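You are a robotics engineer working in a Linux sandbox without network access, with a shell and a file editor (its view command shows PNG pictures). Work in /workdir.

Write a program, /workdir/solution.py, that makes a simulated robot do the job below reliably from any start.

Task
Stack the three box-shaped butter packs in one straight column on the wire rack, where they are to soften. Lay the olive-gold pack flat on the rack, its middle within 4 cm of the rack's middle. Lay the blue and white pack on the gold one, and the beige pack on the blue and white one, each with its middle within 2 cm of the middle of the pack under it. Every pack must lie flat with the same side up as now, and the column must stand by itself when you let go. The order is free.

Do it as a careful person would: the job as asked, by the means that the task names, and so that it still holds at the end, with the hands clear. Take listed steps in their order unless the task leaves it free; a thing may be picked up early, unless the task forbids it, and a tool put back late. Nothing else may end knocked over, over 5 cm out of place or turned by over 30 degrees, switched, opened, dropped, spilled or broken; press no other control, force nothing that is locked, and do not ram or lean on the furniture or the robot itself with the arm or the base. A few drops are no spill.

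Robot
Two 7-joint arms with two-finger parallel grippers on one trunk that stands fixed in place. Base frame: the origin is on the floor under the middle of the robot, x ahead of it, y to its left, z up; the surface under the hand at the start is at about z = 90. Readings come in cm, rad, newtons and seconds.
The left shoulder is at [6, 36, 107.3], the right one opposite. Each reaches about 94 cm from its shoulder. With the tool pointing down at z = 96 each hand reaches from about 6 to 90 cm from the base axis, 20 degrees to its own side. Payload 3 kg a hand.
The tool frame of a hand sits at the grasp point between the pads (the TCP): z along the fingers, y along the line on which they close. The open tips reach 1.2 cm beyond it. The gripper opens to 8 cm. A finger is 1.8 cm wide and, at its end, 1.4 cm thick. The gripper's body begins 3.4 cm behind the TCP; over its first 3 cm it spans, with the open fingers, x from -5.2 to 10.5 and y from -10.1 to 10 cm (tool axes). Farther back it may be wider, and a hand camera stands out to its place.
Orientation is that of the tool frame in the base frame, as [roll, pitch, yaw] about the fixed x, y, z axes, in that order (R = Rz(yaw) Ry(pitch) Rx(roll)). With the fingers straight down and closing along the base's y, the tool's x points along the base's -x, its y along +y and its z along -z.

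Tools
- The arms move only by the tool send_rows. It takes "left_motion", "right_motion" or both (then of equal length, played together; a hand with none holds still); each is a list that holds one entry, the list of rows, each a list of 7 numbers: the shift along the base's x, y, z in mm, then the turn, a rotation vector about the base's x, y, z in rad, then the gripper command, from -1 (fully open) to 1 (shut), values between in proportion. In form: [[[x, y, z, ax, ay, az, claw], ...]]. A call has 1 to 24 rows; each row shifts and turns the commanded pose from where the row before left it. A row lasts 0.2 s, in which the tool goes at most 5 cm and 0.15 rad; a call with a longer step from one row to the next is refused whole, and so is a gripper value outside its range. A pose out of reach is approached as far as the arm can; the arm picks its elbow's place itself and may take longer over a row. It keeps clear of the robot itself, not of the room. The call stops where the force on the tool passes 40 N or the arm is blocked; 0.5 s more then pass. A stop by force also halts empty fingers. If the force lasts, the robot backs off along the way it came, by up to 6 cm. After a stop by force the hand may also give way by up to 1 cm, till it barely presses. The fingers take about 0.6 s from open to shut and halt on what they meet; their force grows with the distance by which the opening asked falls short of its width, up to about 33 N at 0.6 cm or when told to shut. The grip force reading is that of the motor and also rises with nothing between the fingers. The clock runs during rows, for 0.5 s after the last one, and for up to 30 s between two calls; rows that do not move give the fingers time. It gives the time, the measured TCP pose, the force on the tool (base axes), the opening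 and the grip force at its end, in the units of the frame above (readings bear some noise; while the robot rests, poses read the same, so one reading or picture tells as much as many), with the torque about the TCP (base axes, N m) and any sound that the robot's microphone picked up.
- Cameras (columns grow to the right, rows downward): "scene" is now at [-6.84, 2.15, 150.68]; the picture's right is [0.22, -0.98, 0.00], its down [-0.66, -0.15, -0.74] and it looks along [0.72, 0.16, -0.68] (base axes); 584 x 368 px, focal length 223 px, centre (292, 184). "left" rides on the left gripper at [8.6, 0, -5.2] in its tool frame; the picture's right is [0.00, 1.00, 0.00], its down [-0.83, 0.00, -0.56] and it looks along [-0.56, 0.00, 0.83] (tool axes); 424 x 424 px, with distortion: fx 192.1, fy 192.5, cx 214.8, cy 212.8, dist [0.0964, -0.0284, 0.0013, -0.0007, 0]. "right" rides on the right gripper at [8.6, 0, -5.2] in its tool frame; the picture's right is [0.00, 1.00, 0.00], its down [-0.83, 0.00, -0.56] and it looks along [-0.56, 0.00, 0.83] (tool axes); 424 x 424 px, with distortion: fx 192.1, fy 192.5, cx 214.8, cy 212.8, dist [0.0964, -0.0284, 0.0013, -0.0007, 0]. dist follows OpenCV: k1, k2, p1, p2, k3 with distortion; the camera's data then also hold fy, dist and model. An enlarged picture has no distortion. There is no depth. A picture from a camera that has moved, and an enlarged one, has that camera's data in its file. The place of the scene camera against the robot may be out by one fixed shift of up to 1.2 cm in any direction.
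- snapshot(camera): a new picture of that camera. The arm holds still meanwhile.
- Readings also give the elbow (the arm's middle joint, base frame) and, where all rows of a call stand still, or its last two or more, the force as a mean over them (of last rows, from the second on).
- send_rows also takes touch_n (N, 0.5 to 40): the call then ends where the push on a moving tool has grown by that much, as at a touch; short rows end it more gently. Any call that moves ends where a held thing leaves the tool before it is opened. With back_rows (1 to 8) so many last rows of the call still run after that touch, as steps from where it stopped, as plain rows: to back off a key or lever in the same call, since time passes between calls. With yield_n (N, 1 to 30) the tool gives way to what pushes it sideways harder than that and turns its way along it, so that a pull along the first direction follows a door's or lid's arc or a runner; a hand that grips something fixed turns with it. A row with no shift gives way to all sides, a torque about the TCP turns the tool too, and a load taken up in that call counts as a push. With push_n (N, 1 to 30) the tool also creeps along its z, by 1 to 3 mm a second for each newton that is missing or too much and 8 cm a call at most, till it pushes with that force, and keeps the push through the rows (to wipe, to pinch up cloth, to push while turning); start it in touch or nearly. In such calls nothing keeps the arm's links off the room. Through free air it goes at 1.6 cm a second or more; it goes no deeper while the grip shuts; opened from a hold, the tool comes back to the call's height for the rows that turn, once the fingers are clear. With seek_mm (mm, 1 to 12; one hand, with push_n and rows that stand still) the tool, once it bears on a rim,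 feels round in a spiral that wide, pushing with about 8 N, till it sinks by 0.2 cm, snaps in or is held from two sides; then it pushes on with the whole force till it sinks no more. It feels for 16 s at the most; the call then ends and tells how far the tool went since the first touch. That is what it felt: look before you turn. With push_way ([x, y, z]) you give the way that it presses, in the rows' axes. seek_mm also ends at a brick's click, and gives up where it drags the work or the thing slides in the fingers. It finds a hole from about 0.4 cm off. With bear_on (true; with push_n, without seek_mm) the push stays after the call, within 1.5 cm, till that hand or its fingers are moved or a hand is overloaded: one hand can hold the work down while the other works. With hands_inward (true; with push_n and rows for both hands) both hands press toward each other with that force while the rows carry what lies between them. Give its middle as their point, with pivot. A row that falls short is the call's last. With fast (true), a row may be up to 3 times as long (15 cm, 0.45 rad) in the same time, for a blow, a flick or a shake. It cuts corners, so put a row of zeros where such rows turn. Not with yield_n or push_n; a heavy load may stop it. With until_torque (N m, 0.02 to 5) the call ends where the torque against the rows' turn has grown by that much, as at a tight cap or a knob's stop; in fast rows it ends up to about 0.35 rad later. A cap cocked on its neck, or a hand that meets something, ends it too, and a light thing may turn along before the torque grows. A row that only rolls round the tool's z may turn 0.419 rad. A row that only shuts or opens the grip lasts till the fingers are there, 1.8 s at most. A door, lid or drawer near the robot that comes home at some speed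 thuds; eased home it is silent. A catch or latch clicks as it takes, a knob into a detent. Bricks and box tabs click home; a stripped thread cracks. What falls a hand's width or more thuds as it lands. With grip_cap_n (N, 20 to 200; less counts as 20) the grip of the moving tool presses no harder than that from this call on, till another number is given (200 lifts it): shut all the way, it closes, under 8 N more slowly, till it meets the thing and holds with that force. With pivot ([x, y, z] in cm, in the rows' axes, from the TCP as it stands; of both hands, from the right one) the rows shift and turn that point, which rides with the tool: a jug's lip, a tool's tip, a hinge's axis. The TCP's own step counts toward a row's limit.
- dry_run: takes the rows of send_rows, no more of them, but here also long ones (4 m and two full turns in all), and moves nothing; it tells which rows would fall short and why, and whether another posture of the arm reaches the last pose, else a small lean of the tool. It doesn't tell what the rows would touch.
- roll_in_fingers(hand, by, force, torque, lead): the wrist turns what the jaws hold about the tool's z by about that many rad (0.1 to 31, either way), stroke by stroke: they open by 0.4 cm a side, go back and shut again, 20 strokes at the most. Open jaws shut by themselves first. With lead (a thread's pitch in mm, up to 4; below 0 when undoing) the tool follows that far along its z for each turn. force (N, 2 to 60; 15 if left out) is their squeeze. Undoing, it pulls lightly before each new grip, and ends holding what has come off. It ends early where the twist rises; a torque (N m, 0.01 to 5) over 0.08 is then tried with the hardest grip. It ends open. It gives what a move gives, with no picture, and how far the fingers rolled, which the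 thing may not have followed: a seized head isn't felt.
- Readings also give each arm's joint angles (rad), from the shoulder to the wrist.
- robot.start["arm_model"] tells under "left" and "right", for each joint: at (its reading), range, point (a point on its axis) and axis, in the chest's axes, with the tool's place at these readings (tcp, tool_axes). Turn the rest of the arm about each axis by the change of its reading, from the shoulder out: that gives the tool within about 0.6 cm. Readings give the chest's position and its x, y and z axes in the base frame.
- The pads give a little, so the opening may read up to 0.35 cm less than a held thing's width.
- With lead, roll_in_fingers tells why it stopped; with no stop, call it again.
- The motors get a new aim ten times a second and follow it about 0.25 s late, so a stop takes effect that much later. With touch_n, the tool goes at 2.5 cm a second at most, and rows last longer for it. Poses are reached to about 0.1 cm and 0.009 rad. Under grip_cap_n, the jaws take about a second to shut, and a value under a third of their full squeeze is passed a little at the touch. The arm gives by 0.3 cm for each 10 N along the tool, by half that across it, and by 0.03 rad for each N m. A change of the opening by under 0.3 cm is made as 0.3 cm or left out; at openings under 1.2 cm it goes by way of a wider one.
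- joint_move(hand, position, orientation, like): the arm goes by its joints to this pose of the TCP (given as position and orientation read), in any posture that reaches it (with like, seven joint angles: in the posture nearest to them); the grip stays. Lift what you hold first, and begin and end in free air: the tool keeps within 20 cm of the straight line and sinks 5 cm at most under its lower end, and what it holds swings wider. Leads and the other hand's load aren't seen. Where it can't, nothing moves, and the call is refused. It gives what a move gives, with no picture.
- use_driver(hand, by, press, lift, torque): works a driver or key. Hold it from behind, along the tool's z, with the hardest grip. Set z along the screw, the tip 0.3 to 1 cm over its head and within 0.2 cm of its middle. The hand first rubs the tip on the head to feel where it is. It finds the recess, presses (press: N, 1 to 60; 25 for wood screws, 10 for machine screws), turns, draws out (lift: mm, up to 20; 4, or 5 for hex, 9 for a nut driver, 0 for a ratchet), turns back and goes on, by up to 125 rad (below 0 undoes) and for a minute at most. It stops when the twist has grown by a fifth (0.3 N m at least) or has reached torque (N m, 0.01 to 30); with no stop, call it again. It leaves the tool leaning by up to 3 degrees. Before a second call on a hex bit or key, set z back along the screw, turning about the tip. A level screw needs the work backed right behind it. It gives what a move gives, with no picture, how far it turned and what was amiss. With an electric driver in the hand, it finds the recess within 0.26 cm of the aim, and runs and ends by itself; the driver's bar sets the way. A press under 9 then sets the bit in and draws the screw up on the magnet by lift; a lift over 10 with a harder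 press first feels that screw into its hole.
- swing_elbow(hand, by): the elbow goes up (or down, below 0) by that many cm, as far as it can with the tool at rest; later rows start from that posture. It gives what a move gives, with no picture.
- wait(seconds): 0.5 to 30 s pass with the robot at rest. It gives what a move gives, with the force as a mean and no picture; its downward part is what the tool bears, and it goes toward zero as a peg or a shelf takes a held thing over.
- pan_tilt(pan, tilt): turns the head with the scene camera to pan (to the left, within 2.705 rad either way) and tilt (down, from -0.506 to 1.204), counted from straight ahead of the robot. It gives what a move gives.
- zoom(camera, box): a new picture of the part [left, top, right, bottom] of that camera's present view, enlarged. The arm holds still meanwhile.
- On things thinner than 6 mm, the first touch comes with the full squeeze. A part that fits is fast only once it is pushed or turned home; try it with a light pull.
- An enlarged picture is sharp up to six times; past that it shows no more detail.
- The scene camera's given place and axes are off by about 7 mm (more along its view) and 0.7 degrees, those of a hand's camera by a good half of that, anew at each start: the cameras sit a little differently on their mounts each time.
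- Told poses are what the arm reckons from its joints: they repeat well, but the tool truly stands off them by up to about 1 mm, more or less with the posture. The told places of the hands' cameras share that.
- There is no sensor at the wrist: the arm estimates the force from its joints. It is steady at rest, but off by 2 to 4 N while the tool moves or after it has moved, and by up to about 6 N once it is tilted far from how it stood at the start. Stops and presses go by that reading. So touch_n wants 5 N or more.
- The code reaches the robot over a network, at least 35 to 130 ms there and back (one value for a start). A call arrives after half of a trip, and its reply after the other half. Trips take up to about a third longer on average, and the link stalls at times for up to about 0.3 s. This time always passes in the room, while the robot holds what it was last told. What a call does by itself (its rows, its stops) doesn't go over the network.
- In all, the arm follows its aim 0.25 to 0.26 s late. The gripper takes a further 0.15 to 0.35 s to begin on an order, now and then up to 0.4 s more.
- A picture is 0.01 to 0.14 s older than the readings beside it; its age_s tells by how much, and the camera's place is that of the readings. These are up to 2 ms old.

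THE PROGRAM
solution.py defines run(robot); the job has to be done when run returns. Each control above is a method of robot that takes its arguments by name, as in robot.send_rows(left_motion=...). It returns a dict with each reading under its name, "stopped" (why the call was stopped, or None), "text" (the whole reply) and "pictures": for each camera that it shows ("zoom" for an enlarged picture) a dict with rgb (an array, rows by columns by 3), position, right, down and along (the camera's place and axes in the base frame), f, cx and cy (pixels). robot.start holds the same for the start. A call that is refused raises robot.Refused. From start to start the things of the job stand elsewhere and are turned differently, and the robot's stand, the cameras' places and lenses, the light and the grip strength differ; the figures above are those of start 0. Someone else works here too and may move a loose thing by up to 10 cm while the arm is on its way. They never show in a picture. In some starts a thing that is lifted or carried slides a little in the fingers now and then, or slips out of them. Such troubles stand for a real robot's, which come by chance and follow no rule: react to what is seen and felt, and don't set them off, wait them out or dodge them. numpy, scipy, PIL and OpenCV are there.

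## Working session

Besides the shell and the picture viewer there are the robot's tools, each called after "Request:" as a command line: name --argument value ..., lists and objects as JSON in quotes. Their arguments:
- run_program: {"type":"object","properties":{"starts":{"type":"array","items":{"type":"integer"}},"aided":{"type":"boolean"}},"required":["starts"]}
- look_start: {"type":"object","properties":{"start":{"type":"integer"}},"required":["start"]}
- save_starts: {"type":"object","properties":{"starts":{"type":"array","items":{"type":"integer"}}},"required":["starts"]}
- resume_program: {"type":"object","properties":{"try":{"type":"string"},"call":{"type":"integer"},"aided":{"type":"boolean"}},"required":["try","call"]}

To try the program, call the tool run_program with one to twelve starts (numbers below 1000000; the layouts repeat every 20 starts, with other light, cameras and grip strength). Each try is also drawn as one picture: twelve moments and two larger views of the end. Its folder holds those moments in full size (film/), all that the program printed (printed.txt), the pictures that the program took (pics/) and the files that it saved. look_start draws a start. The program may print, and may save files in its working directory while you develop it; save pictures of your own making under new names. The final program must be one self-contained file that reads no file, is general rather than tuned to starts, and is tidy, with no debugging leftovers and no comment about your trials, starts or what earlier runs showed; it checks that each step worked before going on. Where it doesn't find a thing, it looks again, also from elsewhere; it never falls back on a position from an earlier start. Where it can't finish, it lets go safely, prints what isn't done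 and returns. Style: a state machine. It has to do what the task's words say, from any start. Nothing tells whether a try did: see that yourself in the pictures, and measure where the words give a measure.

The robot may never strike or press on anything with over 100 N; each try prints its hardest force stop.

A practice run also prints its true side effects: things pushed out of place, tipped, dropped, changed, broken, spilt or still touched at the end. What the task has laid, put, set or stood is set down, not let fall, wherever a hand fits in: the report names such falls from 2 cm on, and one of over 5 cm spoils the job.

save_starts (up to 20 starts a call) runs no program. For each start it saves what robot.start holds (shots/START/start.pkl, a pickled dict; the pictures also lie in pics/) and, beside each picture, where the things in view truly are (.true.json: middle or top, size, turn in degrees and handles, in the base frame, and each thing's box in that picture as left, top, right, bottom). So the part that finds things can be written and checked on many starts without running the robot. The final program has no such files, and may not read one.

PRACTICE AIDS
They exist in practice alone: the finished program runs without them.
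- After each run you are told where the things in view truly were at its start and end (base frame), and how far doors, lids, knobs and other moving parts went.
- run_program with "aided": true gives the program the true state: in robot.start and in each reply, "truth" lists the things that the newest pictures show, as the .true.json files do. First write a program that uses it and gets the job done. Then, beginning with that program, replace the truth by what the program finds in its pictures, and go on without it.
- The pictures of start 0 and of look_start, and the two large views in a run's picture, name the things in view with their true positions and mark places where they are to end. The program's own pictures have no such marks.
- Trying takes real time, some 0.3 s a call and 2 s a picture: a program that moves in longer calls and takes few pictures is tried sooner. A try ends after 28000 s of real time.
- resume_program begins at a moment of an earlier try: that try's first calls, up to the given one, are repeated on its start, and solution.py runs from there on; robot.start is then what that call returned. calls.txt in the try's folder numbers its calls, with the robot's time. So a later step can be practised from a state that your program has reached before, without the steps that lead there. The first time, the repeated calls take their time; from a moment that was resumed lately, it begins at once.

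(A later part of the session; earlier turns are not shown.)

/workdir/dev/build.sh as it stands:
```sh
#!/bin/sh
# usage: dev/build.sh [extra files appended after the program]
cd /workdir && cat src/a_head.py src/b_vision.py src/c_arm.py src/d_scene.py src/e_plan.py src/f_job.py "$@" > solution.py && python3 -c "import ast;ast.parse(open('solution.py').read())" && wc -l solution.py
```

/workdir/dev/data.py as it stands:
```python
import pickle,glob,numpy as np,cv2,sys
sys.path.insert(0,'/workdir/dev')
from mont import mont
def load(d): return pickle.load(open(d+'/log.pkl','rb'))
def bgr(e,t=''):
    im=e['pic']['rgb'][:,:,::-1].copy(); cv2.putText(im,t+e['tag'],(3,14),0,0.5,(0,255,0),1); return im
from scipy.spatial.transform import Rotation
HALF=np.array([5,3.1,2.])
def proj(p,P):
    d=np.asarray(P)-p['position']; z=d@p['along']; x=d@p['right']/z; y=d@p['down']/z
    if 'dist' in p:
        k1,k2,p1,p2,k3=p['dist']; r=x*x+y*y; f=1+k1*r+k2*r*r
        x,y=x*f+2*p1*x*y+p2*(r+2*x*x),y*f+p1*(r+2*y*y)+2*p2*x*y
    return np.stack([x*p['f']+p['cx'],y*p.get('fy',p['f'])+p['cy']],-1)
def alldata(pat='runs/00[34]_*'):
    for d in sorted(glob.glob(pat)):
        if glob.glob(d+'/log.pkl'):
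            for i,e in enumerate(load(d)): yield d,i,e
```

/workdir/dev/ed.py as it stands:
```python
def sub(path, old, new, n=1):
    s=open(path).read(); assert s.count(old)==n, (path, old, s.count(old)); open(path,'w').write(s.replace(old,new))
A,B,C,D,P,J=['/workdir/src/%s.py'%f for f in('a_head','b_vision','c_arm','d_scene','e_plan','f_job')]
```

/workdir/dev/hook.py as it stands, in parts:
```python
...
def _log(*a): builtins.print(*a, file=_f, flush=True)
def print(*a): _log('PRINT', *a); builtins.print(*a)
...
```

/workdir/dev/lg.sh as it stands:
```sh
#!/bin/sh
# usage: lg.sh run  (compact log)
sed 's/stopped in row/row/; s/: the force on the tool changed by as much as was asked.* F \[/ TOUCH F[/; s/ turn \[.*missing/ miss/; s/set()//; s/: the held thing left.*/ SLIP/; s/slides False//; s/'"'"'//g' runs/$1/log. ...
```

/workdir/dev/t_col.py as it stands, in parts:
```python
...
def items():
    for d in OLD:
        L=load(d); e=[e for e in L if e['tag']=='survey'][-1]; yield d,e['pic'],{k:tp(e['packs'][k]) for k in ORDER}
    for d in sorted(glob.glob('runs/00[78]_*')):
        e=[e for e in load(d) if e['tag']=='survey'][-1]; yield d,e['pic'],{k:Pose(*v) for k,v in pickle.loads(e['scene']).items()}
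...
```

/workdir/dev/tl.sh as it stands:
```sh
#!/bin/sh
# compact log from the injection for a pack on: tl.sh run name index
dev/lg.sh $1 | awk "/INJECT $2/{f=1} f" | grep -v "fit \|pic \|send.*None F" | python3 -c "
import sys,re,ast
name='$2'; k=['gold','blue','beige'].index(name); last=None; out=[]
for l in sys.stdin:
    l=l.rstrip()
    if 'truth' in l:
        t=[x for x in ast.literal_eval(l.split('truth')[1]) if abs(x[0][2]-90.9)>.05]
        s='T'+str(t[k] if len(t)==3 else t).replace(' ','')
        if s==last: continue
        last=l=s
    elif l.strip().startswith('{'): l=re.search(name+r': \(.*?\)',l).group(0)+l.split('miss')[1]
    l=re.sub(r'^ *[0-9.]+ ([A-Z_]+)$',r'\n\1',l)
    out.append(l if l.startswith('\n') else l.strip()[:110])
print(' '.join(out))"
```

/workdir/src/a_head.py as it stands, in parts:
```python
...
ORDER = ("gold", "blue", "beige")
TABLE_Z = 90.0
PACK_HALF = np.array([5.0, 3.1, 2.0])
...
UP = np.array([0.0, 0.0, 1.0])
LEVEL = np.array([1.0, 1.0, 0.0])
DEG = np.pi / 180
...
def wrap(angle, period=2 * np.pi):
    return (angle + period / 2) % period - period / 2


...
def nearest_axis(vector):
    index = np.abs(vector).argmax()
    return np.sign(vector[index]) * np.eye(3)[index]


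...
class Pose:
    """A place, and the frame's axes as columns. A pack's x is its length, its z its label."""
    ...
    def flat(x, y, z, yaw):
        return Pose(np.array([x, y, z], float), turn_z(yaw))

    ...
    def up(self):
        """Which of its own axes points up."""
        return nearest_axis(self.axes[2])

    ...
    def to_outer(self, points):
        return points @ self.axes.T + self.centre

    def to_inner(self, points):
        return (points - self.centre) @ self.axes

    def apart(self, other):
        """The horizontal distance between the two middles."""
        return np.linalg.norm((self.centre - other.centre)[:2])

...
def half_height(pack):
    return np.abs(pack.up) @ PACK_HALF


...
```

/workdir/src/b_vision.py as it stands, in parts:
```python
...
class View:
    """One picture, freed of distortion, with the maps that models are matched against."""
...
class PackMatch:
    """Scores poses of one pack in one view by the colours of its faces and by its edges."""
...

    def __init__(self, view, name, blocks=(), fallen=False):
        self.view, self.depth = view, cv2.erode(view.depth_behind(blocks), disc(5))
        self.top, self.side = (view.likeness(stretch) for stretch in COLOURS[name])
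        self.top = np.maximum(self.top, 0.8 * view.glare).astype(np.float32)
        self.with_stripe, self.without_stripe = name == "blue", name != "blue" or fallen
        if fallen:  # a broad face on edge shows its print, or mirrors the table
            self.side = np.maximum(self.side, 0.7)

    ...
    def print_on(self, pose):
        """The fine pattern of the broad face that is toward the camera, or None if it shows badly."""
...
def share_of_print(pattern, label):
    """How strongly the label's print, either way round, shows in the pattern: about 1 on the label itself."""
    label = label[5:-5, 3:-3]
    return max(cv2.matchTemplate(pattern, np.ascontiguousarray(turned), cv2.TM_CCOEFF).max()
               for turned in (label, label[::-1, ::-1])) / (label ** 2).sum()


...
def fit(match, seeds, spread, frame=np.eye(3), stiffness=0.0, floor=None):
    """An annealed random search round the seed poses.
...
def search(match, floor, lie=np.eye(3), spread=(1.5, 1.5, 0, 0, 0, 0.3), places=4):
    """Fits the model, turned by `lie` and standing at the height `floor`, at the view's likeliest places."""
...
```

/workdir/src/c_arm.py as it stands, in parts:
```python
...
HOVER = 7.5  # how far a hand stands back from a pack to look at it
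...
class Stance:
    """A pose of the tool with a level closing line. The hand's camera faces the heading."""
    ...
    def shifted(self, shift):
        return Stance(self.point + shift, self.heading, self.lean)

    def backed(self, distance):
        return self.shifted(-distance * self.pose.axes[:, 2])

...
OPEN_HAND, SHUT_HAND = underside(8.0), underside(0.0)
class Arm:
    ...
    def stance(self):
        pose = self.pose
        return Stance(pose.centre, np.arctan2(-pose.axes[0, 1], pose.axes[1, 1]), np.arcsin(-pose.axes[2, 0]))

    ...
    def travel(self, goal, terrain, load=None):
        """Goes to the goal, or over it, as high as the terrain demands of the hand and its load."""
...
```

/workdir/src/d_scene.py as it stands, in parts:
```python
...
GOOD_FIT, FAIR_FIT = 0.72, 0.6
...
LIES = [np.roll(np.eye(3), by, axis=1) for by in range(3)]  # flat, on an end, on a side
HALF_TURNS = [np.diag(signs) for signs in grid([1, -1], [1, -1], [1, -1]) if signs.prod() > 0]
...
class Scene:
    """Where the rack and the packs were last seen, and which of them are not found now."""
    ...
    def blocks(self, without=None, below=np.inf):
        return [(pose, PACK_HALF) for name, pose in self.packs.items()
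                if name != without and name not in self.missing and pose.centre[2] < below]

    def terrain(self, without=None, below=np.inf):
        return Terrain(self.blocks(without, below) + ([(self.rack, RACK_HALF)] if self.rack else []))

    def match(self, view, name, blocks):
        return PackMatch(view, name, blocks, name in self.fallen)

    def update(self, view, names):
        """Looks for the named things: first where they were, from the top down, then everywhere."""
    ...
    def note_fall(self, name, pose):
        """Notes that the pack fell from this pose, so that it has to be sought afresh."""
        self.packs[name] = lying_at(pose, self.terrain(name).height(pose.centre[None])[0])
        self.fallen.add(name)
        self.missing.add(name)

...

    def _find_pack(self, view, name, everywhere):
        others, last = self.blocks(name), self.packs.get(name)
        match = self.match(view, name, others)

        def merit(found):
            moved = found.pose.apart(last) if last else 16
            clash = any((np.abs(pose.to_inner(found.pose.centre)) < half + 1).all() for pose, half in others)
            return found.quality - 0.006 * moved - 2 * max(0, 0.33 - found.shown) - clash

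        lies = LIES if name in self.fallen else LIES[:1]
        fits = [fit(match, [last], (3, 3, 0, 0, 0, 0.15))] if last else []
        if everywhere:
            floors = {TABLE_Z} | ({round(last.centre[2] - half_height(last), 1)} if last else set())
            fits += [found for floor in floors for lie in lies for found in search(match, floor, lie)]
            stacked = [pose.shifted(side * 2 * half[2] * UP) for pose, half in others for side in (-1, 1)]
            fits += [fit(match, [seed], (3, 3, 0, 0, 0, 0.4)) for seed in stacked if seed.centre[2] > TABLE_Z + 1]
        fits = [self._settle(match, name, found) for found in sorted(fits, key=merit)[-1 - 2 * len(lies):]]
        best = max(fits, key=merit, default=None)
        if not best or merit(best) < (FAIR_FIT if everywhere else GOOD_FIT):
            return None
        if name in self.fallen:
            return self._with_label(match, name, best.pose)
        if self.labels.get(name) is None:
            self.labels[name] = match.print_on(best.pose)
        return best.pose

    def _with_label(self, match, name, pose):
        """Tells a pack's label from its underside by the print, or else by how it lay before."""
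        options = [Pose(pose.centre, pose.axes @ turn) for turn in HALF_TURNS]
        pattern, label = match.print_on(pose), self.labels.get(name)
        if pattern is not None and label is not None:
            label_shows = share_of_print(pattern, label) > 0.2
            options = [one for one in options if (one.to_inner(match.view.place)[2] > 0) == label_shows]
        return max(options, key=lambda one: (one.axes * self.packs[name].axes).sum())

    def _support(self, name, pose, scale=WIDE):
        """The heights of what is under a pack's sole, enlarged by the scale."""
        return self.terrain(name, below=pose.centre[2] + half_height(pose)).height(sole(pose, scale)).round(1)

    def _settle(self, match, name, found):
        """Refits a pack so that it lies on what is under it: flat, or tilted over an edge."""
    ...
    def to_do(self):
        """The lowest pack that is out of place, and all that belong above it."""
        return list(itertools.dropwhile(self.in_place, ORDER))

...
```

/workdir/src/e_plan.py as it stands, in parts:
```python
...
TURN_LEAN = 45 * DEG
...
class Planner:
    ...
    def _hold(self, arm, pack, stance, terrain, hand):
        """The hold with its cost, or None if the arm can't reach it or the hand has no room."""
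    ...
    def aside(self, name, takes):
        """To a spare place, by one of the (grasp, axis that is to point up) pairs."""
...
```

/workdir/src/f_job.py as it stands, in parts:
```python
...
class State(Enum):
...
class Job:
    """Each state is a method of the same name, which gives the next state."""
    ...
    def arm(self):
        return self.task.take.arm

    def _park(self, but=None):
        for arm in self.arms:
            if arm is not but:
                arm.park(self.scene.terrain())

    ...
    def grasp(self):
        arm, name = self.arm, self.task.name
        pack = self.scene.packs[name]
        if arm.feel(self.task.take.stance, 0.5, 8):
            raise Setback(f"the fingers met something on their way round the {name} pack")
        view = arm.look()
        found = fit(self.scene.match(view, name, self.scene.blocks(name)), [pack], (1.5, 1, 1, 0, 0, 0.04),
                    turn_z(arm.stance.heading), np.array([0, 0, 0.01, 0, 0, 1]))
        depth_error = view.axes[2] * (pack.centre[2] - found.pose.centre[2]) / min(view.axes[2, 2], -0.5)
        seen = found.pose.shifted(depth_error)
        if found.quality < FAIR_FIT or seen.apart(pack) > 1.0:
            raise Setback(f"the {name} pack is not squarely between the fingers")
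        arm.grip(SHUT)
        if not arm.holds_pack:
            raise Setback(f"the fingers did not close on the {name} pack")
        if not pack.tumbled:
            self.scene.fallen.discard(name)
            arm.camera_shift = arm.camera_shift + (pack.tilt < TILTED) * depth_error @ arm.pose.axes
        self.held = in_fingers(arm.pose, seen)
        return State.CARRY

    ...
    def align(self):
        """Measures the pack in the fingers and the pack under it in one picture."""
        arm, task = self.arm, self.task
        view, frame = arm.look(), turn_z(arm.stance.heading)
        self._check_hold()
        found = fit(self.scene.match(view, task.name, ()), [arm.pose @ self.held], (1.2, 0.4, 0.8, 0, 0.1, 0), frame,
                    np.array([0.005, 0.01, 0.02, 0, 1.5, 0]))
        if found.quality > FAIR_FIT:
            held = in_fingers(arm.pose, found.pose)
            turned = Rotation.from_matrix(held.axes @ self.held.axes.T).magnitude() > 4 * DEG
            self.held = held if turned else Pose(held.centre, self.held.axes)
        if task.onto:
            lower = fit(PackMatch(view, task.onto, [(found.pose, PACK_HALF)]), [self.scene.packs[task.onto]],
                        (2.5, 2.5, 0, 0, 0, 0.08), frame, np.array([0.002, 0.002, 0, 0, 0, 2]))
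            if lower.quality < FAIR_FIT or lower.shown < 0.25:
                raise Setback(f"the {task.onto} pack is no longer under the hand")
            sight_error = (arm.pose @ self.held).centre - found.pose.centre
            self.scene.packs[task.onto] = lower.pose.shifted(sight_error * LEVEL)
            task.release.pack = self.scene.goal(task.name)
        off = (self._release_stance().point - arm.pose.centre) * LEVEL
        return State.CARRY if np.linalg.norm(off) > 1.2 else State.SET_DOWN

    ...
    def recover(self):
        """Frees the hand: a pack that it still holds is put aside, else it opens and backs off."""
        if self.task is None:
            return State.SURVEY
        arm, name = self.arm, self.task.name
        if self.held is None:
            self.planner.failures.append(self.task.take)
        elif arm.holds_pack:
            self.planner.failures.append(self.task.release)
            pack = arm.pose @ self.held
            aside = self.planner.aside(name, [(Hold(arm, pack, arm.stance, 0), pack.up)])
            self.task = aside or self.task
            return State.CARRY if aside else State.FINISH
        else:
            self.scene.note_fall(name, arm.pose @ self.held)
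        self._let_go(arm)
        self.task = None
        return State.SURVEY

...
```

```bash
cd /workdir && python3 - <<'E'
exec(open('dev/ed.py').read())
s=open(D).read()
a=s.index('    def _find_pack'); b=s.index('    def _support')
s=s[:a]+'''    def _find_pack(self, view, name, everywhere):
        others, last = self.blocks(name), self.packs.get(name)
        any_side_up = name in self.fallen and (everywhere or last.tumbled)
        match = PackMatch(view, name, others, any_side_up)

        def merit(found):
            moved = found.pose.apart(last) if last else 16
            clash = any((np.abs(pose.to_inner(found.pose.centre)) < half + 1).all() for pose, half in others)
            return found.quality - 0.006 * moved - 2 * max(0, 0.33 - found.shown) - clash

        fits = [fit(match, [last], (3, 3, 0, 0, 0, 0.15))] if last else []
        if everywhere:
            floors = {TABLE_Z} | ({round(last.centre[2] - half_height(last), 1)} if last else set())
            for floor, lie in itertools.product(floors, LIES if any_side_up else LIES[:1]):
                fits += search(match, floor, lie)
            stacked = [pose.shifted(side * 2 * half[2] * UP) for pose, half in others for side in (-1, 1)]
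            fits += [fit(match, [seed], (3, 3, 0, 0, 0, 0.4)) for seed in stacked if seed.centre[2] > TABLE_Z + 1]
        fits = [self._settle(match, name, found) for axis in range(3)
                for found in sorted((one for one in fits if one.pose.up[axis]), key=merit)[-3:]]
        fits = [found for found in fits if merit(found) > (FAIR_FIT if everywhere else GOOD_FIT)]
        if not fits:
            return None
        if name in self.fallen:
            labelled = [(merit(found), *self._with_label(match, name, found.pose)) for found in fits]
            return max(labelled, key=lambda one: one[0] + 0.15 * min(one[2], 0.8) - 0.02 * one[1].tumbled)[1]
        pose = max(fits, key=merit).pose
        if self.labels.get(name) is None:
            self.labels[name] = match.print_on(pose)
        return pose

    def _with_label(self, match, name, pose):
        """Tells the label from the underside by the print, or else by how the pack lay before.

        Gives the pose with its z at the label, and how strongly the print shows.
        """
        options, share = [Pose(pose.centre, pose.axes @ turn) for turn in HALF_TURNS], 0.0
        pattern, label = match.print_on(pose), self.labels.get(name)
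        if pattern is not None and label is not None:
            share = share_of_print(pattern, label)
            options = [one for one in options if (one.to_inner(match.view.place)[2] > 0) == (share > 0.2)]
        return max(options, key=lambda one: (one.axes * self.packs[name].axes).sum()), share

'''+s[b:]
open(D,'w').write(s)
sub(D,'''    def match(self, view, name, blocks):
        return PackMatch(view, name, blocks, name in self.fallen)

''','')
sub(B,"blocks=(), fallen=False):","blocks=(), any_side_up=False):")
sub(B,'name != "blue" or fallen','name != "blue" or any_side_up')
sub(B,"        if fallen:  #","        if any_side_up:  #")
sub(J,"self.scene.match(view, name, self.scene.blocks(name))","PackMatch(view, name, self.scene.blocks(name), pack.tumbled)")
sub(J,'''        found = fit(self.scene.match(view, task.name, ()), [arm.pose @ self.held], (1.2, 0.4, 0.8, 0, 0.1, 0), frame,
''','''        pack = arm.pose @ self.held
        found = fit(PackMatch(view, task.name, (), pack.tumbled), [pack], (1.2, 0.4, 0.8, 0, 0.1, 0), frame,
''')
E
cat > dev/t_fall.py <<'E'
from common import *
import sys
def P(p): return 'None' if p is None else f'({p.centre[0]:.1f},{p.centre[1]:.1f},{p.centre[2]:.1f} y{p.yaw/DEG:.0f} t{p.tilt/DEG:.0f} up{p.up.astype(int).tolist()})'
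def one(d):
    out=[];L=load(d);labels={};seen=set()
    for i,e in enumerate(L[:-1]):
        if e['tag']!='survey' or not L[i+1]['scene'] or 'turn' not in e: continue
        T={k:Pose(*v) for k,v in pickle.loads(L[i+1]['scene']).items()}
        if len(T)<4: continue
        v=View(e['pic'],e['shift'],e['turn'])
        if not labels: labels={k:PackMatch(v,k).print_on(T[k]) for k in ORDER}; first=T; continue
        tr=[t for t in (e.get('truth') or []) if t['name']=='butter pack' and 'centre' in t]
        for j,k in enumerate(ORDER):
            c,tilt=(np.array(tr[j]['centre']),tr[j]['tilt']) if len(tr)==3 else (T[k].centre,T[k].tilt/DEG)
            if e.get('truth') and len(tr)!=3: continue
            if np.linalg.norm(c-first[k].centre)<2 and tilt<5 or np.linalg.norm((c-T['rack'].centre)[:2])<3: continue
            key=(k,*(c/1.5).round(),round(tilt/20))
            if key in seen: continue
            seen.add(key)
            s=Scene(); s.rack=T['rack']; s.packs={k:T[k] for k in ORDER}; s.missing=set(); s.labels=dict(labels)
            s.note_fall(k,Pose.flat(*c[:2]+(2,3 if tilt<45 else 7),100,np.pi/2)); s.update(v,[k]); p=None if k in s.missing else s.packs[k]
            if tilt<45: ok=p is not None and not p.tumbled
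            elif tilt>135: ok=p is not None and p.up[2]==-1
            else: ok=p is not None and p.up[2]==0
            ok=ok and p.apart(Pose(c,np.eye(3)))<2.2 and abs(p.centre[2]-c[2])<1.2
            out.append((ok,k,tilt>45,f'{d[5:]}:{i} {k} true {c.round(1)} t{tilt:.0f} got {P(p)}'))
    return out
if __name__=='__main__':
    R=sum(mp.Pool(2).map(one,sorted(x for a in sys.argv[1:] for x in glob.glob(a) if glob.glob(x+'/log.pkl')),1),[])
    print({(k,t):(sum(bool(r[0]) for r in R if r[1:3]==(k,t)),sum(r[1:3]==(k,t) for r in R)) for k in ORDER for t in(False,True)})
    for r in R:
        if not r[0]: print(r[3])
E
time OMP_NUM_THREADS=1 python3 dev/t_fall.py 'runs/00[89]_*' 'runs/01*' 'runs/02*'
```

```text
{('gold', False): (37, 37), ('gold', True): (0, 0), ('blue', False): (48, 52), ('blue', True): (0, 0), ('beige', False): (58, 61), ('beige', True): (25, 27)}
008_start18:22 blue true [62.7 25.6 97.8] t0 got (56.5,20.9,97.8 y-85 t0 up[0, 0, -1])
008_start18:34 blue true [65.7 23.1 93.8] t0 got (71.1,23.4,93.8 y101 t0 up[0, 0, 1])
012_start103:10 blue true [61.1  1.6 95.8] t26 got (62.9,1.3,93.7 y82 t19 up[0, 0, 1])
012_start117:21 beige true [78.8  4.7 94.9] t90 got (71.9,3.0,96.8 y167 t0 up[-1, 0, 0])
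019_start110:25 beige true [77.6  3.6 93.8] t180 got (74.3,3.8,94.9 y82 t0 up[0, -1, 0])
019_start110:30 beige true [ 62.2 -10.   92. ] t0 got (62.2,-10.0,92.0 y-117 t0 up[0, 0, -1])
019_start112:30 beige true [63.8 -8.2 92. ] t0 got (63.8,-8.2,92.0 y-91 t0 up[0, 0, -1])
020_start103:34 beige true [68.7 -9.8 92. ] t0 got (68.7,-9.8,92.0 y-92 t0 up[0, 0, -1])
022_start112:10 blue true [70.  -0.2 93.2] t14 got (71.4,0.7,92.0 y73 t0 up[0, 0, 1])
real	4m21.291s
user	8m24.589s
sys	0m3.500s
```

```bash
cd /workdir && cat > dev/inj_fool.py <<'E'

# ---- fault injection (not part of the final program)
_plan = Job.plan
_st = dict(stage=0, fool=False)
_share = share_of_print
def share_of_print(a, b):
    r = _share(a, b)
    return (0.0 if r > 0.2 else 0.3) if _st['fool'] else r
def _inj(self):
    sc = self.scene
    seed = int(self.robot.start['pictures']['scene']['rgb'].sum())
    name, kind = __PICK__
    todo = sc.to_do()
    if todo and todo[0] == name and not sc.missing:
        p = sc.packs[name]
        if _st['stage'] == 0:
            _st.update(stage=1, fool=True); sc.fallen.add(name); sc.packs[name] = Pose(p.centre, p.axes @ HALF_TURNS[1]); _log('FOOL', name, kind)
        elif _st['stage'] == 1 and p.up[0] and kind == 'side':
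            takes = []
            for arm, turn in itertools.product(self.arms, (np.pi / 2, -np.pi / 2)):
                s = Stance(p.centre, wrap(p.yaw + turn), TURN_LEAN); up = nearest_axis(-s.pose.axes[:, 2] * LEVEL @ p.axes)
                s.point = p.to_outer((p.up + up) * (PACK_HALF - 1.8)); h = self.planner._hold(arm, p, s, sc.terrain(name), OPEN_HAND)
                if h: takes.append((h, up))
            self.task = self.planner.aside(name, takes)
            if self.task:
                self._park(but=self.arm); self.arm.travel(self.task.take.stance.backed(HOVER), sc.terrain()); return State.GRASP
            kind = 'end'
        if _st['stage'] == 1 and {'side': p.up[1], 'end': p.up[0], 'over': not sc.packs[name].tumbled}[kind]:
            _st.update(stage=2, fool=False); sc.note_fall(name, Pose.flat(*p.centre + (1, 4, 0), 1.5)); _log('INJECT', name, kind); self.task = None
            return State.SURVEY
    return _plan(self)
Job.plan = _inj
E
sed "s/__PICK__/('gold','blue')[seed%2], ('side','end','over')[seed\/\/2%3]/" dev/inj_fool.py > dev/inj_now.py; dev/build.sh dev/hook.py dev/inj_now.py
cat > dev/sum.sh <<'E'
#!/bin/sh
for d in runs/$1_*; do echo "$d: $(grep -h 'FOOL\|INJECT' $d/log.txt | cut -c1-20 | tr '\n' ';') sets $(grep -c 'is set down' $d/log.txt) plans $(grep -c ' PLAN$' $d/log.txt) | $(grep PRINT $d/log.txt | grep -v 'set down\|injected' | cut -c7-60 | uniq -c | tr -s ' ' | tr '\n' ';')"; done
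E
chmod +x dev/sum.sh
```

```text
1397 solution.py
```

Request:
run_program --starts '[101,103,104,109,112,113]' --aided true

```text
start 101: the program ran to its end; ended at 104 s after 52 calls; force stops 0; side effects: none; picture: runs/023_start101/film.png
truly, at the start (base frame, cm): butter pack middle [51.0, -10.0, 92.0], turned -90.0 degrees; cooling rack top [60.2, 13.3, 91.8], turned 3.0 degrees; butter pack middle [64.0, -10.0, 92.0], turned -90.0 degrees; butter pack middle [77.0, -10.0, 92.0], turned -90.0 degrees; cooling rack middle [60.2, 13.3, 90.9], turned 3.0 degrees; clear cake box middle [55.2, 41.2, 91.8], turned -60.0 degrees; cake box lid middle [69.1, 49.2, 94.3], turned to 162.0 degrees (shut 0.0, open 162.0); pumpkin cake middle [82.3, 45.3, 92.5]
truly, at the end (base frame, cm): butter pack middle [59.4, 13.0, 93.8], turned -90.0 degrees; cooling rack top [60.2, 13.3, 91.8], turned 3.0 degrees; butter pack middle [59.3, 13.1, 97.8], turned -88.0 degrees; butter pack middle [59.2, 12.8, 101.8], turned -88.0 degrees; clear cake box middle [55.2, 41.2, 91.8], turned -60.0 degrees; cake box lid middle [69.1, 49.2, 94.3], turned to 162.0 degrees (shut 0.0, open 162.0); cooling rack middle [60.2, 13.3, 90.9], turned 3.0 degrees; pumpkin cake middle [82.3, 45.3, 92.5]; paper square middle [83.3, 47.0, 90.1], its own corners [[78.4, 55.8, 90.0], [74.0, 43.9, 90.0], [88.7, 37.8, 90.0], [89.0, 51.7, 90.5]], 100% lying open
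truly, parts that move: cake box lid turns from 0 (shut) to 162 (open) degrees: 162 at the start, 162 to 162 on the way, 162 at the end
The gold pack is set down at x = 59.3, y = 12.8.
The blue pack is set down at x = 59.3, y = 12.7.
The beige pack is set down at x = 59.1, y = 12.6.
The column stands on the rack.

start 103: the program ran to its end; ended at 183 s after 93 calls; force stops 0; side effects: none; picture: runs/023_start103/film.png
truly, at the start (base frame, cm): butter pack middle [46.0, -10.0, 92.0], turned -90.0 degrees; cooling rack top [63.6, 11.0, 91.8], turned 5.0 degrees; butter pack middle [59.0, -10.0, 92.0], turned -90.0 degrees; butter pack middle [72.0, -10.0, 92.0], turned -90.0 degrees; cooling rack middle [63.6, 11.0, 90.9], turned 5.0 degrees; clear cake box middle [50.2, 41.2, 91.8], turned -60.0 degrees
truly, at the end (base frame, cm): butter pack middle [62.0, 10.5, 93.8], turned -91.0 degrees; butter pack middle [62.0, 10.5, 97.8], turned -90.0 degrees; butter pack middle [62.1, 10.4, 101.8], turned -89.0 degrees; clear cake box middle [50.2, 41.2, 91.8], turned -60.0 degrees; cake box lid middle [64.0, 49.2, 94.3], turned to 162.0 degrees (shut 0.0, open 162.0); pumpkin cake middle [77.3, 45.3, 92.5]; cooling rack middle [63.6, 11.0, 90.9], turned 5.0 degrees; paper square middle [78.2, 47.1, 90.1], its own corners [[73.4, 55.8, 90.0], [69.0, 43.9, 90.0], [83.7, 37.8, 90.0], [84.0, 51.8, 90.5]], 100% lying open
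truly, parts that move: cake box lid turns from 0 (shut) to 162 (open) degrees: 162 at the start, 162 to 162 on the way, 162 at the end
The gold pack is set down at x = 62.0, y = 10.3.
The blue pack is set down at x = 46.1, y = -10.0.
The blue pack is set down at x = 63.1, y = -10.0.
The blue pack is set down at x = 46.0, y = -10.0.
The blue pack is set down at x = 62.1, y = 10.6.
The beige pack is set down at x = 62.1, y = 10.0.
The column stands on the rack.

start 104: the program ran to its end; ended at 269 s after 129 calls; force stops 0; side effects: none; picture: runs/023_start104/film.png
truly, at the start (base frame, cm): butter pack middle [51.0, -10.0, 92.0], turned -90.0 degrees; cooling rack top [74.4, 15.5, 91.8], turned -174.0 degrees; butter pack middle [64.0, -10.0, 92.0], turned -90.0 degrees; butter pack middle [77.0, -10.0, 92.0], turned -90.0 degrees; cooling rack middle [74.4, 15.5, 90.9], turned -174.0 degrees; clear cake box middle [55.2, 41.2, 91.8], turned -60.0 degrees; cake box lid middle [69.0, 49.2, 94.3], turned to 162.0 degrees (shut 0.0, open 162.0)
truly, at the end (base frame, cm): butter pack middle [73.4, 15.3, 93.8], turned -140.0 degrees; butter pack middle [73.5, 15.2, 97.8], turned 39.0 degrees; butter pack middle [73.2, 15.1, 101.8], turned -140.0 degrees; clear cake box middle [55.2, 41.2, 91.8], turned -60.0 degrees; cake box lid middle [69.0, 49.2, 94.3], turned to 162.0 degrees (shut 0.0, open 162.0); cooling rack middle [74.4, 15.5, 90.9], turned -174.0 degrees; pumpkin cake middle [82.3, 45.3, 92.5]; paper square middle [83.2, 47.1, 90.1], its own corners [[78.4, 55.8, 90.0], [74.0, 43.9, 90.0], [88.7, 37.8, 90.0], [89.0, 51.8, 90.5]], 100% lying open
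truly, parts that move: cake box lid turns from 0 (shut) to 162 (open) degrees: 162 at the start, 162 to 162 on the way, 162 at the end
The gold pack is set down at x = 70.0, y = 11.0.
The gold pack is set down at x = 70.0, y = 11.0.
grasp: the gold pack is not squarely between the fingers
grasp: the gold pack is not squarely between the fingers
The gold pack is set down at x = 70.1, y = 11.0.
The gold pack is set down at x = 73.5, y = 15.4.
The blue pack is set down at x = 73.5, y = 15.2.
The beige pack is set down at x = 73.8, y = 15.4.
The column stands on the rack.

start 109: the program ran to its end; ended at 239 s after 132 calls; force stops 0; side effects: none; picture: runs/023_start109/film.png
truly, at the start (base frame, cm): butter pack middle [51.0, -10.0, 92.0], turned -90.0 degrees; cooling rack top [63.0, 15.6, 91.8], turned -5.0 degrees; butter pack middle [64.0, -10.0, 92.0], turned -90.0 degrees; butter pack middle [77.0, -10.0, 92.0], turned -90.0 degrees; cooling rack middle [63.0, 15.6, 90.9], turned -5.0 degrees; clear cake box middle [55.2, 41.2, 91.8], turned -60.0 degrees; cake box lid middle [69.0, 49.2, 94.3], turned to 162.0 degrees (shut 0.0, open 162.0)
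truly, at the end (base frame, cm): butter pack middle [61.9, 15.1, 93.8], turned -89.0 degrees; butter pack middle [61.8, 15.1, 97.8], turned -87.0 degrees; butter pack middle [61.8, 15.1, 101.8], turned -86.0 degrees; clear cake box middle [55.2, 41.2, 91.8], turned -60.0 degrees; cake box lid middle [69.0, 49.2, 94.3], turned to 162.0 degrees (shut 0.0, open 162.0); cooling rack middle [63.0, 15.6, 90.9], turned -5.0 degrees; pumpkin cake middle [82.3, 45.3, 92.5]; paper square middle [83.2, 47.1, 90.1], its own corners [[78.4, 55.8, 90.0], [74.0, 43.9, 90.0], [88.7, 37.8, 90.0], [89.0, 51.8, 90.5]], 100% lying open
truly, parts that move: cake box lid turns from 0 (shut) to 162 (open) degrees: 162 at the start, 162 to 162 on the way, 162 at the end
The gold pack is set down at x = 61.9, y = 14.8.
The blue pack is set down at x = 63.9, y = -11.0.
The blue pack is set down at x = 57.0, y = -11.0.
The blue pack is set down at x = 62.0, y = -11.0.
The blue pack is set down at x = 62.1, y = -10.9.
The blue pack is set down at x = 61.8, y = 14.6.
carry: the right arm fell short
The beige pack is set down at x = 74.0, y = -10.0.
The beige pack is set down at x = 61.8, y = 14.5.
The column stands on the rack.

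start 112: the program ran to its end; ended at 227 s after 126 calls; force stops 0; side effects: none; picture: runs/023_start112/film.png
truly, at the start (base frame, cm): butter pack middle [51.0, -10.0, 92.0], turned -90.0 degrees; cooling rack top [70.9, 15.5, 91.8], turned -7.0 degrees; butter pack middle [64.0, -10.0, 92.0], turned -90.0 degrees; butter pack middle [77.0, -10.0, 92.0], turned -90.0 degrees; cooling rack middle [70.9, 15.5, 90.9], turned -7.0 degrees; clear cake box middle [55.2, 41.2, 91.8], turned -60.0 degrees; cake box lid middle [69.1, 49.2, 94.3], turned to 162.0 degrees (shut 0.0, open 162.0); pumpkin cake middle [82.3, 45.3, 92.5]
truly, at the end (base frame, cm): butter pack middle [70.1, 16.1, 93.8], turned -110.0 degrees; butter pack middle [70.0, 16.3, 97.8], turned -111.0 degrees; butter pack middle [70.0, 16.2, 101.8], turned -111.0 degrees; clear cake box middle [55.2, 41.2, 91.8], turned -60.0 degrees; cake box lid middle [69.1, 49.2, 94.3], turned to 162.0 degrees (shut 0.0, open 162.0); cooling rack middle [70.9, 15.5, 90.9], turned -7.0 degrees; pumpkin cake middle [82.3, 45.3, 92.5]; paper square middle [83.3, 47.0, 90.1], its own corners [[78.4, 55.8, 90.0], [74.0, 43.9, 90.0], [88.7, 37.8, 90.0], [89.0, 51.7, 90.5]], 100% lying open
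truly, parts that move: cake box lid turns from 0 (shut) to 162 (open) degrees: 162 at the start, 162 to 162 on the way, 162 at the end
grasp: the fingers met something on their way round the gold pack
The gold pack is set down at x = 53.0, y = -9.0.
The gold pack is set down at x = 51.0, y = -9.0.
The gold pack is set down at x = 51.0, y = -9.0.
The gold pack is set down at x = 67.0, y = 12.0.
The gold pack is set down at x = 70.4, y = 16.5.
The blue pack is set down at x = 70.3, y = 16.9.
The beige pack is set down at x = 70.1, y = 16.5.
The column stands on the rack.

start 113: the program ran to its end; ended at 255 s after 138 calls; force stops 0; side effects: none; picture: runs/023_start113/film.png
truly, at the start (base frame, cm): butter pack middle [51.0, -15.0, 92.0], turned -90.0 degrees; cooling rack top [62.6, 8.0, 91.8], turned 2.0 degrees; butter pack middle [64.0, -15.0, 92.0], turned -90.0 degrees; butter pack middle [77.0, -15.0, 92.0], turned -90.0 degrees; cooling rack middle [62.6, 8.0, 90.9], turned 2.0 degrees; clear cake box middle [55.2, 36.2, 91.8], turned -60.0 degrees; cake box lid middle [69.0, 44.2, 94.3], turned to 162.0 degrees (shut 0.0, open 162.0)
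truly, at the end (base frame, cm): butter pack middle [62.5, 8.2, 93.8], turned -89.0 degrees; cooling rack top [62.6, 8.0, 91.8], turned 2.0 degrees; butter pack middle [62.5, 8.2, 97.8], turned -89.0 degrees; butter pack middle [62.6, 8.2, 101.8], turned -89.0 degrees; clear cake box middle [55.2, 36.2, 91.8], turned -60.0 degrees; cake box lid middle [69.0, 44.2, 94.3], turned to 162.0 degrees (shut 0.0, open 162.0); cooling rack middle [62.6, 8.0, 90.9], turned 2.0 degrees; pumpkin cake middle [82.3, 40.3, 92.5]; paper square middle [83.2, 42.1, 90.1], its own corners [[78.4, 50.8, 90.0], [74.0, 38.9, 90.0], [88.7, 32.8, 90.0], [89.0, 46.8, 90.5]], 100% lying open
truly, parts that move: cake box lid turns from 0 (shut) to 162 (open) degrees: 162 at the start, 162 to 162 on the way, 162 at the end
The gold pack is set down at x = 62.6, y = 8.7.
carry: stopped in row 12 (right hand): the held thing left the tool; the commanded pose is now the measured one
The blue pack is set down at x = 51.0, y = -15.0.
The blue pack is set down at x = 51.0, y = -15.0.
The blue pack is set down at x = 54.0, y = -15.0.
The blue pack is set down at x = 51.0, y = -15.0.
The blue pack is set down at x = 62.5, y = 8.2.
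carry: stopped in row 6 (right hand): the held thing left the tool; the commanded pose is now the measured one
The beige pack is set down at x = 62.6, y = 8.6.
The column stands on the rack.
```

```bash
cd /workdir && dev/sum.sh 023; grep -B3 -A1 SHORT runs/023_start109/log.txt | grep -v "text\|truth" | cut -c1-200; grep -n "beige right" runs/023_start109/log.txt | head -2; grep -c joint_move runs/023_*/calls.txt | tr '\n' ' '; echo; dev/lg.sh 023_start104 | grep -B1 "not squarely" | grep fit;  dev/tl.sh 023_start104 gold | grep "^SURVEY\|^PLAN\|^APPR\|^GRASP" | head -11 | cut -c1-105; grep -h "print" runs/023_*/log.txt | awk '{print int($2*10)/10}' | sort -n | uniq -c | tr -s ' \n' ' '
```

```text
runs/023_start101: FOOL gold side;INJECT gold side; sets 3 plans 5 |  1 The column stands on the rack.;
runs/023_start103: FOOL blue end;INJECT blue end; sets 6 plans 8 |  1 The column stands on the rack.;
runs/023_start104: FOOL gold end;INJECT gold end; sets 6 plans 18 |  2 grasp: the gold pack is not squarely between the finge; 1 The column stands on the rack.;
runs/023_start109: FOOL blue side;INJECT blue side; sets 8 plans 13 |  1 carry: the right arm fell short; 1 The column stands on the rack.;
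runs/023_start112: FOOL gold over;INJECT gold over; sets 7 plans 15 |  1 grasp: the fingers met something on their way round th; 1 The column stands on the rack.;
runs/023_start113: FOOL blue side;INJECT blue side; sets 7 plans 16 |  1 carry: stopped in row 12 (right hand): the held thing ; 1 carry: stopped in row 6 (right hand): the held thing l; 1 The column stands on the rack.;
    held [-0.16  0.    0.29] -0.3 cam [ 0.09  0.   -0.14] goal (61.1,14.3,101.8 y-85 t0)
 194.8 CARRY
    SHORT [73.3,-4.6,97.4 h92 l-0] for [61.1,14.1,105.4 h95 l-0] [2.859, -1.342, -1.604, 1.19, -1.354, 1.625, -0.691]
313:    beige right [76.5,-10.4,92.3 h90 l0] -> [61.1,14.3,102.1 h95 l0] onto blue slides False cost 0.95
320:    beige right [77.2,-10.5,92.3 h90 l0] -> [61.1,14.3,102.1 h95 l0] onto blue slides False cost 0.41
runs/023_start101/calls.txt:0 runs/023_start103/calls.txt:0 runs/023_start104/calls.txt:1 runs/023_start109/calls.txt:2 runs/023_start112/calls.txt:1 runs/023_start113/calls.txt:2 
     fit gold n1 (70.2,11.6,96.6 y-86 t0 UP+x) s0.76 q0.78 v1.00
     fit gold n1 (70.2,11.7,96.6 y-88 t0 UP+x) s0.78 q0.80 v1.00
SURVEY print 0.2 print 0.2 gold: (69.6,13.0,96.8 y96 t0 UP+x) 
PLAN gold right [69.6,12.8,100.0 h96 l45] -> [53.0,-6.8,92.2 h90 l-45] onto None  cost 4.06 
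APPROACH T([70.0,12.9,96.8],-141.0,90) print 0.03 gold: (70.2,13.0,96.8 y-90 t0 UP+x) 
PLAN gold left [70.2,13.2,100.0 h-90 l45] -> [68.4,8.2,94.0 h-120 l-45] onto None  cost 2.75 
APPROACH print 1.2 gold: (70.0,13.0,96.8 y-85 t0 UP+x) 
GRASP PRINT grasp: the gold pack is not squarely between the fingers 
SURVEY gold: (69.5,13.0,96.8 y-84 t0 UP+x) 
PLAN gold left [69.5,13.2,100.0 h-84 l45] -> [68.4,8.2,94.0 h-120 l-45] onto None  cost 3.75 
APPROACH print 1.11 print 1.19 print 1.18 print 0.21 print 0.21 print 0.07 print 0.07 print 0.07 gold: (6
PLAN gold left [70.0,13.0,100.0 h-97 l45] -> [68.4,8.2,94.0 h-120 l-45] onto None  cost 2.35 
APPROACH print 1.16 gold: (70.1,13.0,96.8 y-83 t0 UP+x) 
 24 0 13 0.1 13 0.2 2 0.3 4 0.4 9 0.5 6 0.6 6 0.7 4 0.8 14 0.9 7 1 23 1.1 6 1.2 1 1.3 1 1.4 1 1.5 1 1.7 
```

View /workdir/runs/023_start109/film.png

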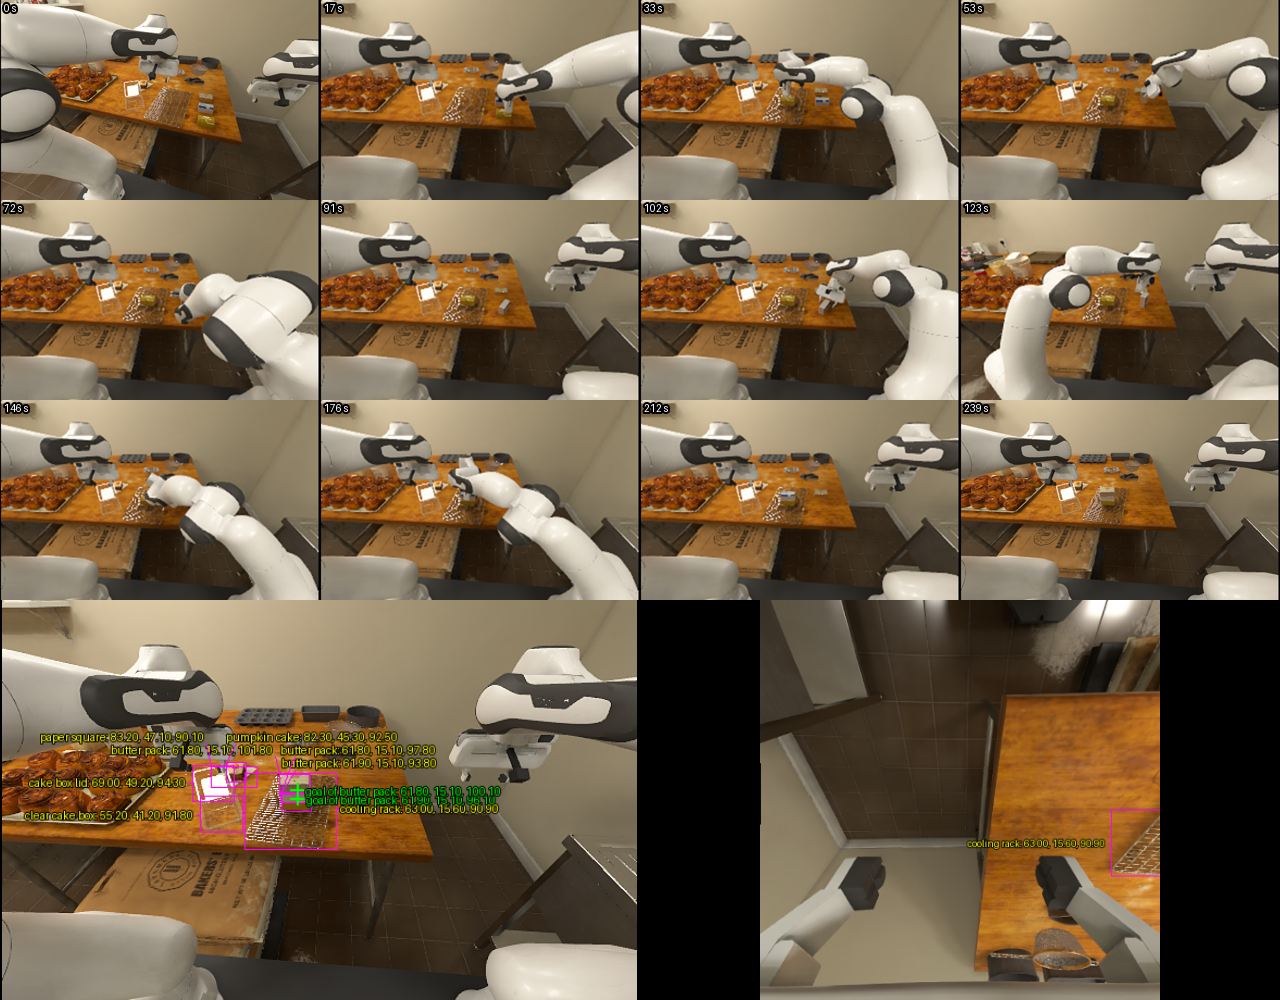

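```bash
cd /workdir && python3 - <<'E'
import pickle,numpy as np
L=pickle.load(open('runs/023_start109/log.pkl','rb'))
for e in L:
    if e['tag']=='survey': print(e['r']['right']['right_clock'] if 'right_clock' in e['r']['right'] else '', e['r']['right']['right_joint angles'], e['r']['right']['right_elbow'])
print(L[1]['r']['right']['right_joint angles'])
E
grep -A1 joint_move runs/023_start109/calls.txt
```

```text
 [0.017, -0.44, -0.035, 2.292, -0.014, 1.29, -0.012] [0.0, -36.4, 139.41]
 [0.012, -0.443, -0.035, 2.295, -0.014, 1.283, -0.014] [-0.12, -36.41, 139.39]
 [0.124, -0.445, -0.124, 2.292, -0.054, 1.292, 0.024] [-0.1, -37.81, 139.3]
 [-0.525, -0.49, 0.419, 2.29, 0.201, 1.309, -0.206] [0.58, -29.01, 138.67]
 [0.026, -0.44, -0.044, 2.29, -0.021, 1.292, -0.005] [-0.01, -36.5, 139.41]
 [0.026, -0.44, -0.044, 2.29, -0.021, 1.292, -0.005] [-0.01, -36.5, 139.41]
 [0.6, -0.52, -0.517, 2.285, -0.258, 1.325, 0.201] [0.5, -44.69, 138.3]
 [0.913, -0.641, -0.749, 2.271, -0.426, 1.388, 0.367] [1.79, -50.5, 136.19]
 [1.059, -0.731, -0.838, 2.258, -0.52, 1.442, 0.442] [2.99, -53.79, 134.49]
 [0.016, -0.438, -0.035, 2.288, -0.012, 1.292, -0.014] [0.11, -36.4, 139.39]
 [0.051, -0.442, -0.065, 2.293, -0.023, 1.286, -0.003] [-0.0, -36.78, 139.39]
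[0.017, -0.44, -0.035, 2.292, -0.014, 1.29, -0.012]
49 90.9 s joint_move
50 90.9 s zoom
--
116 212.2 s joint_move
117 212.3 s zoom
```

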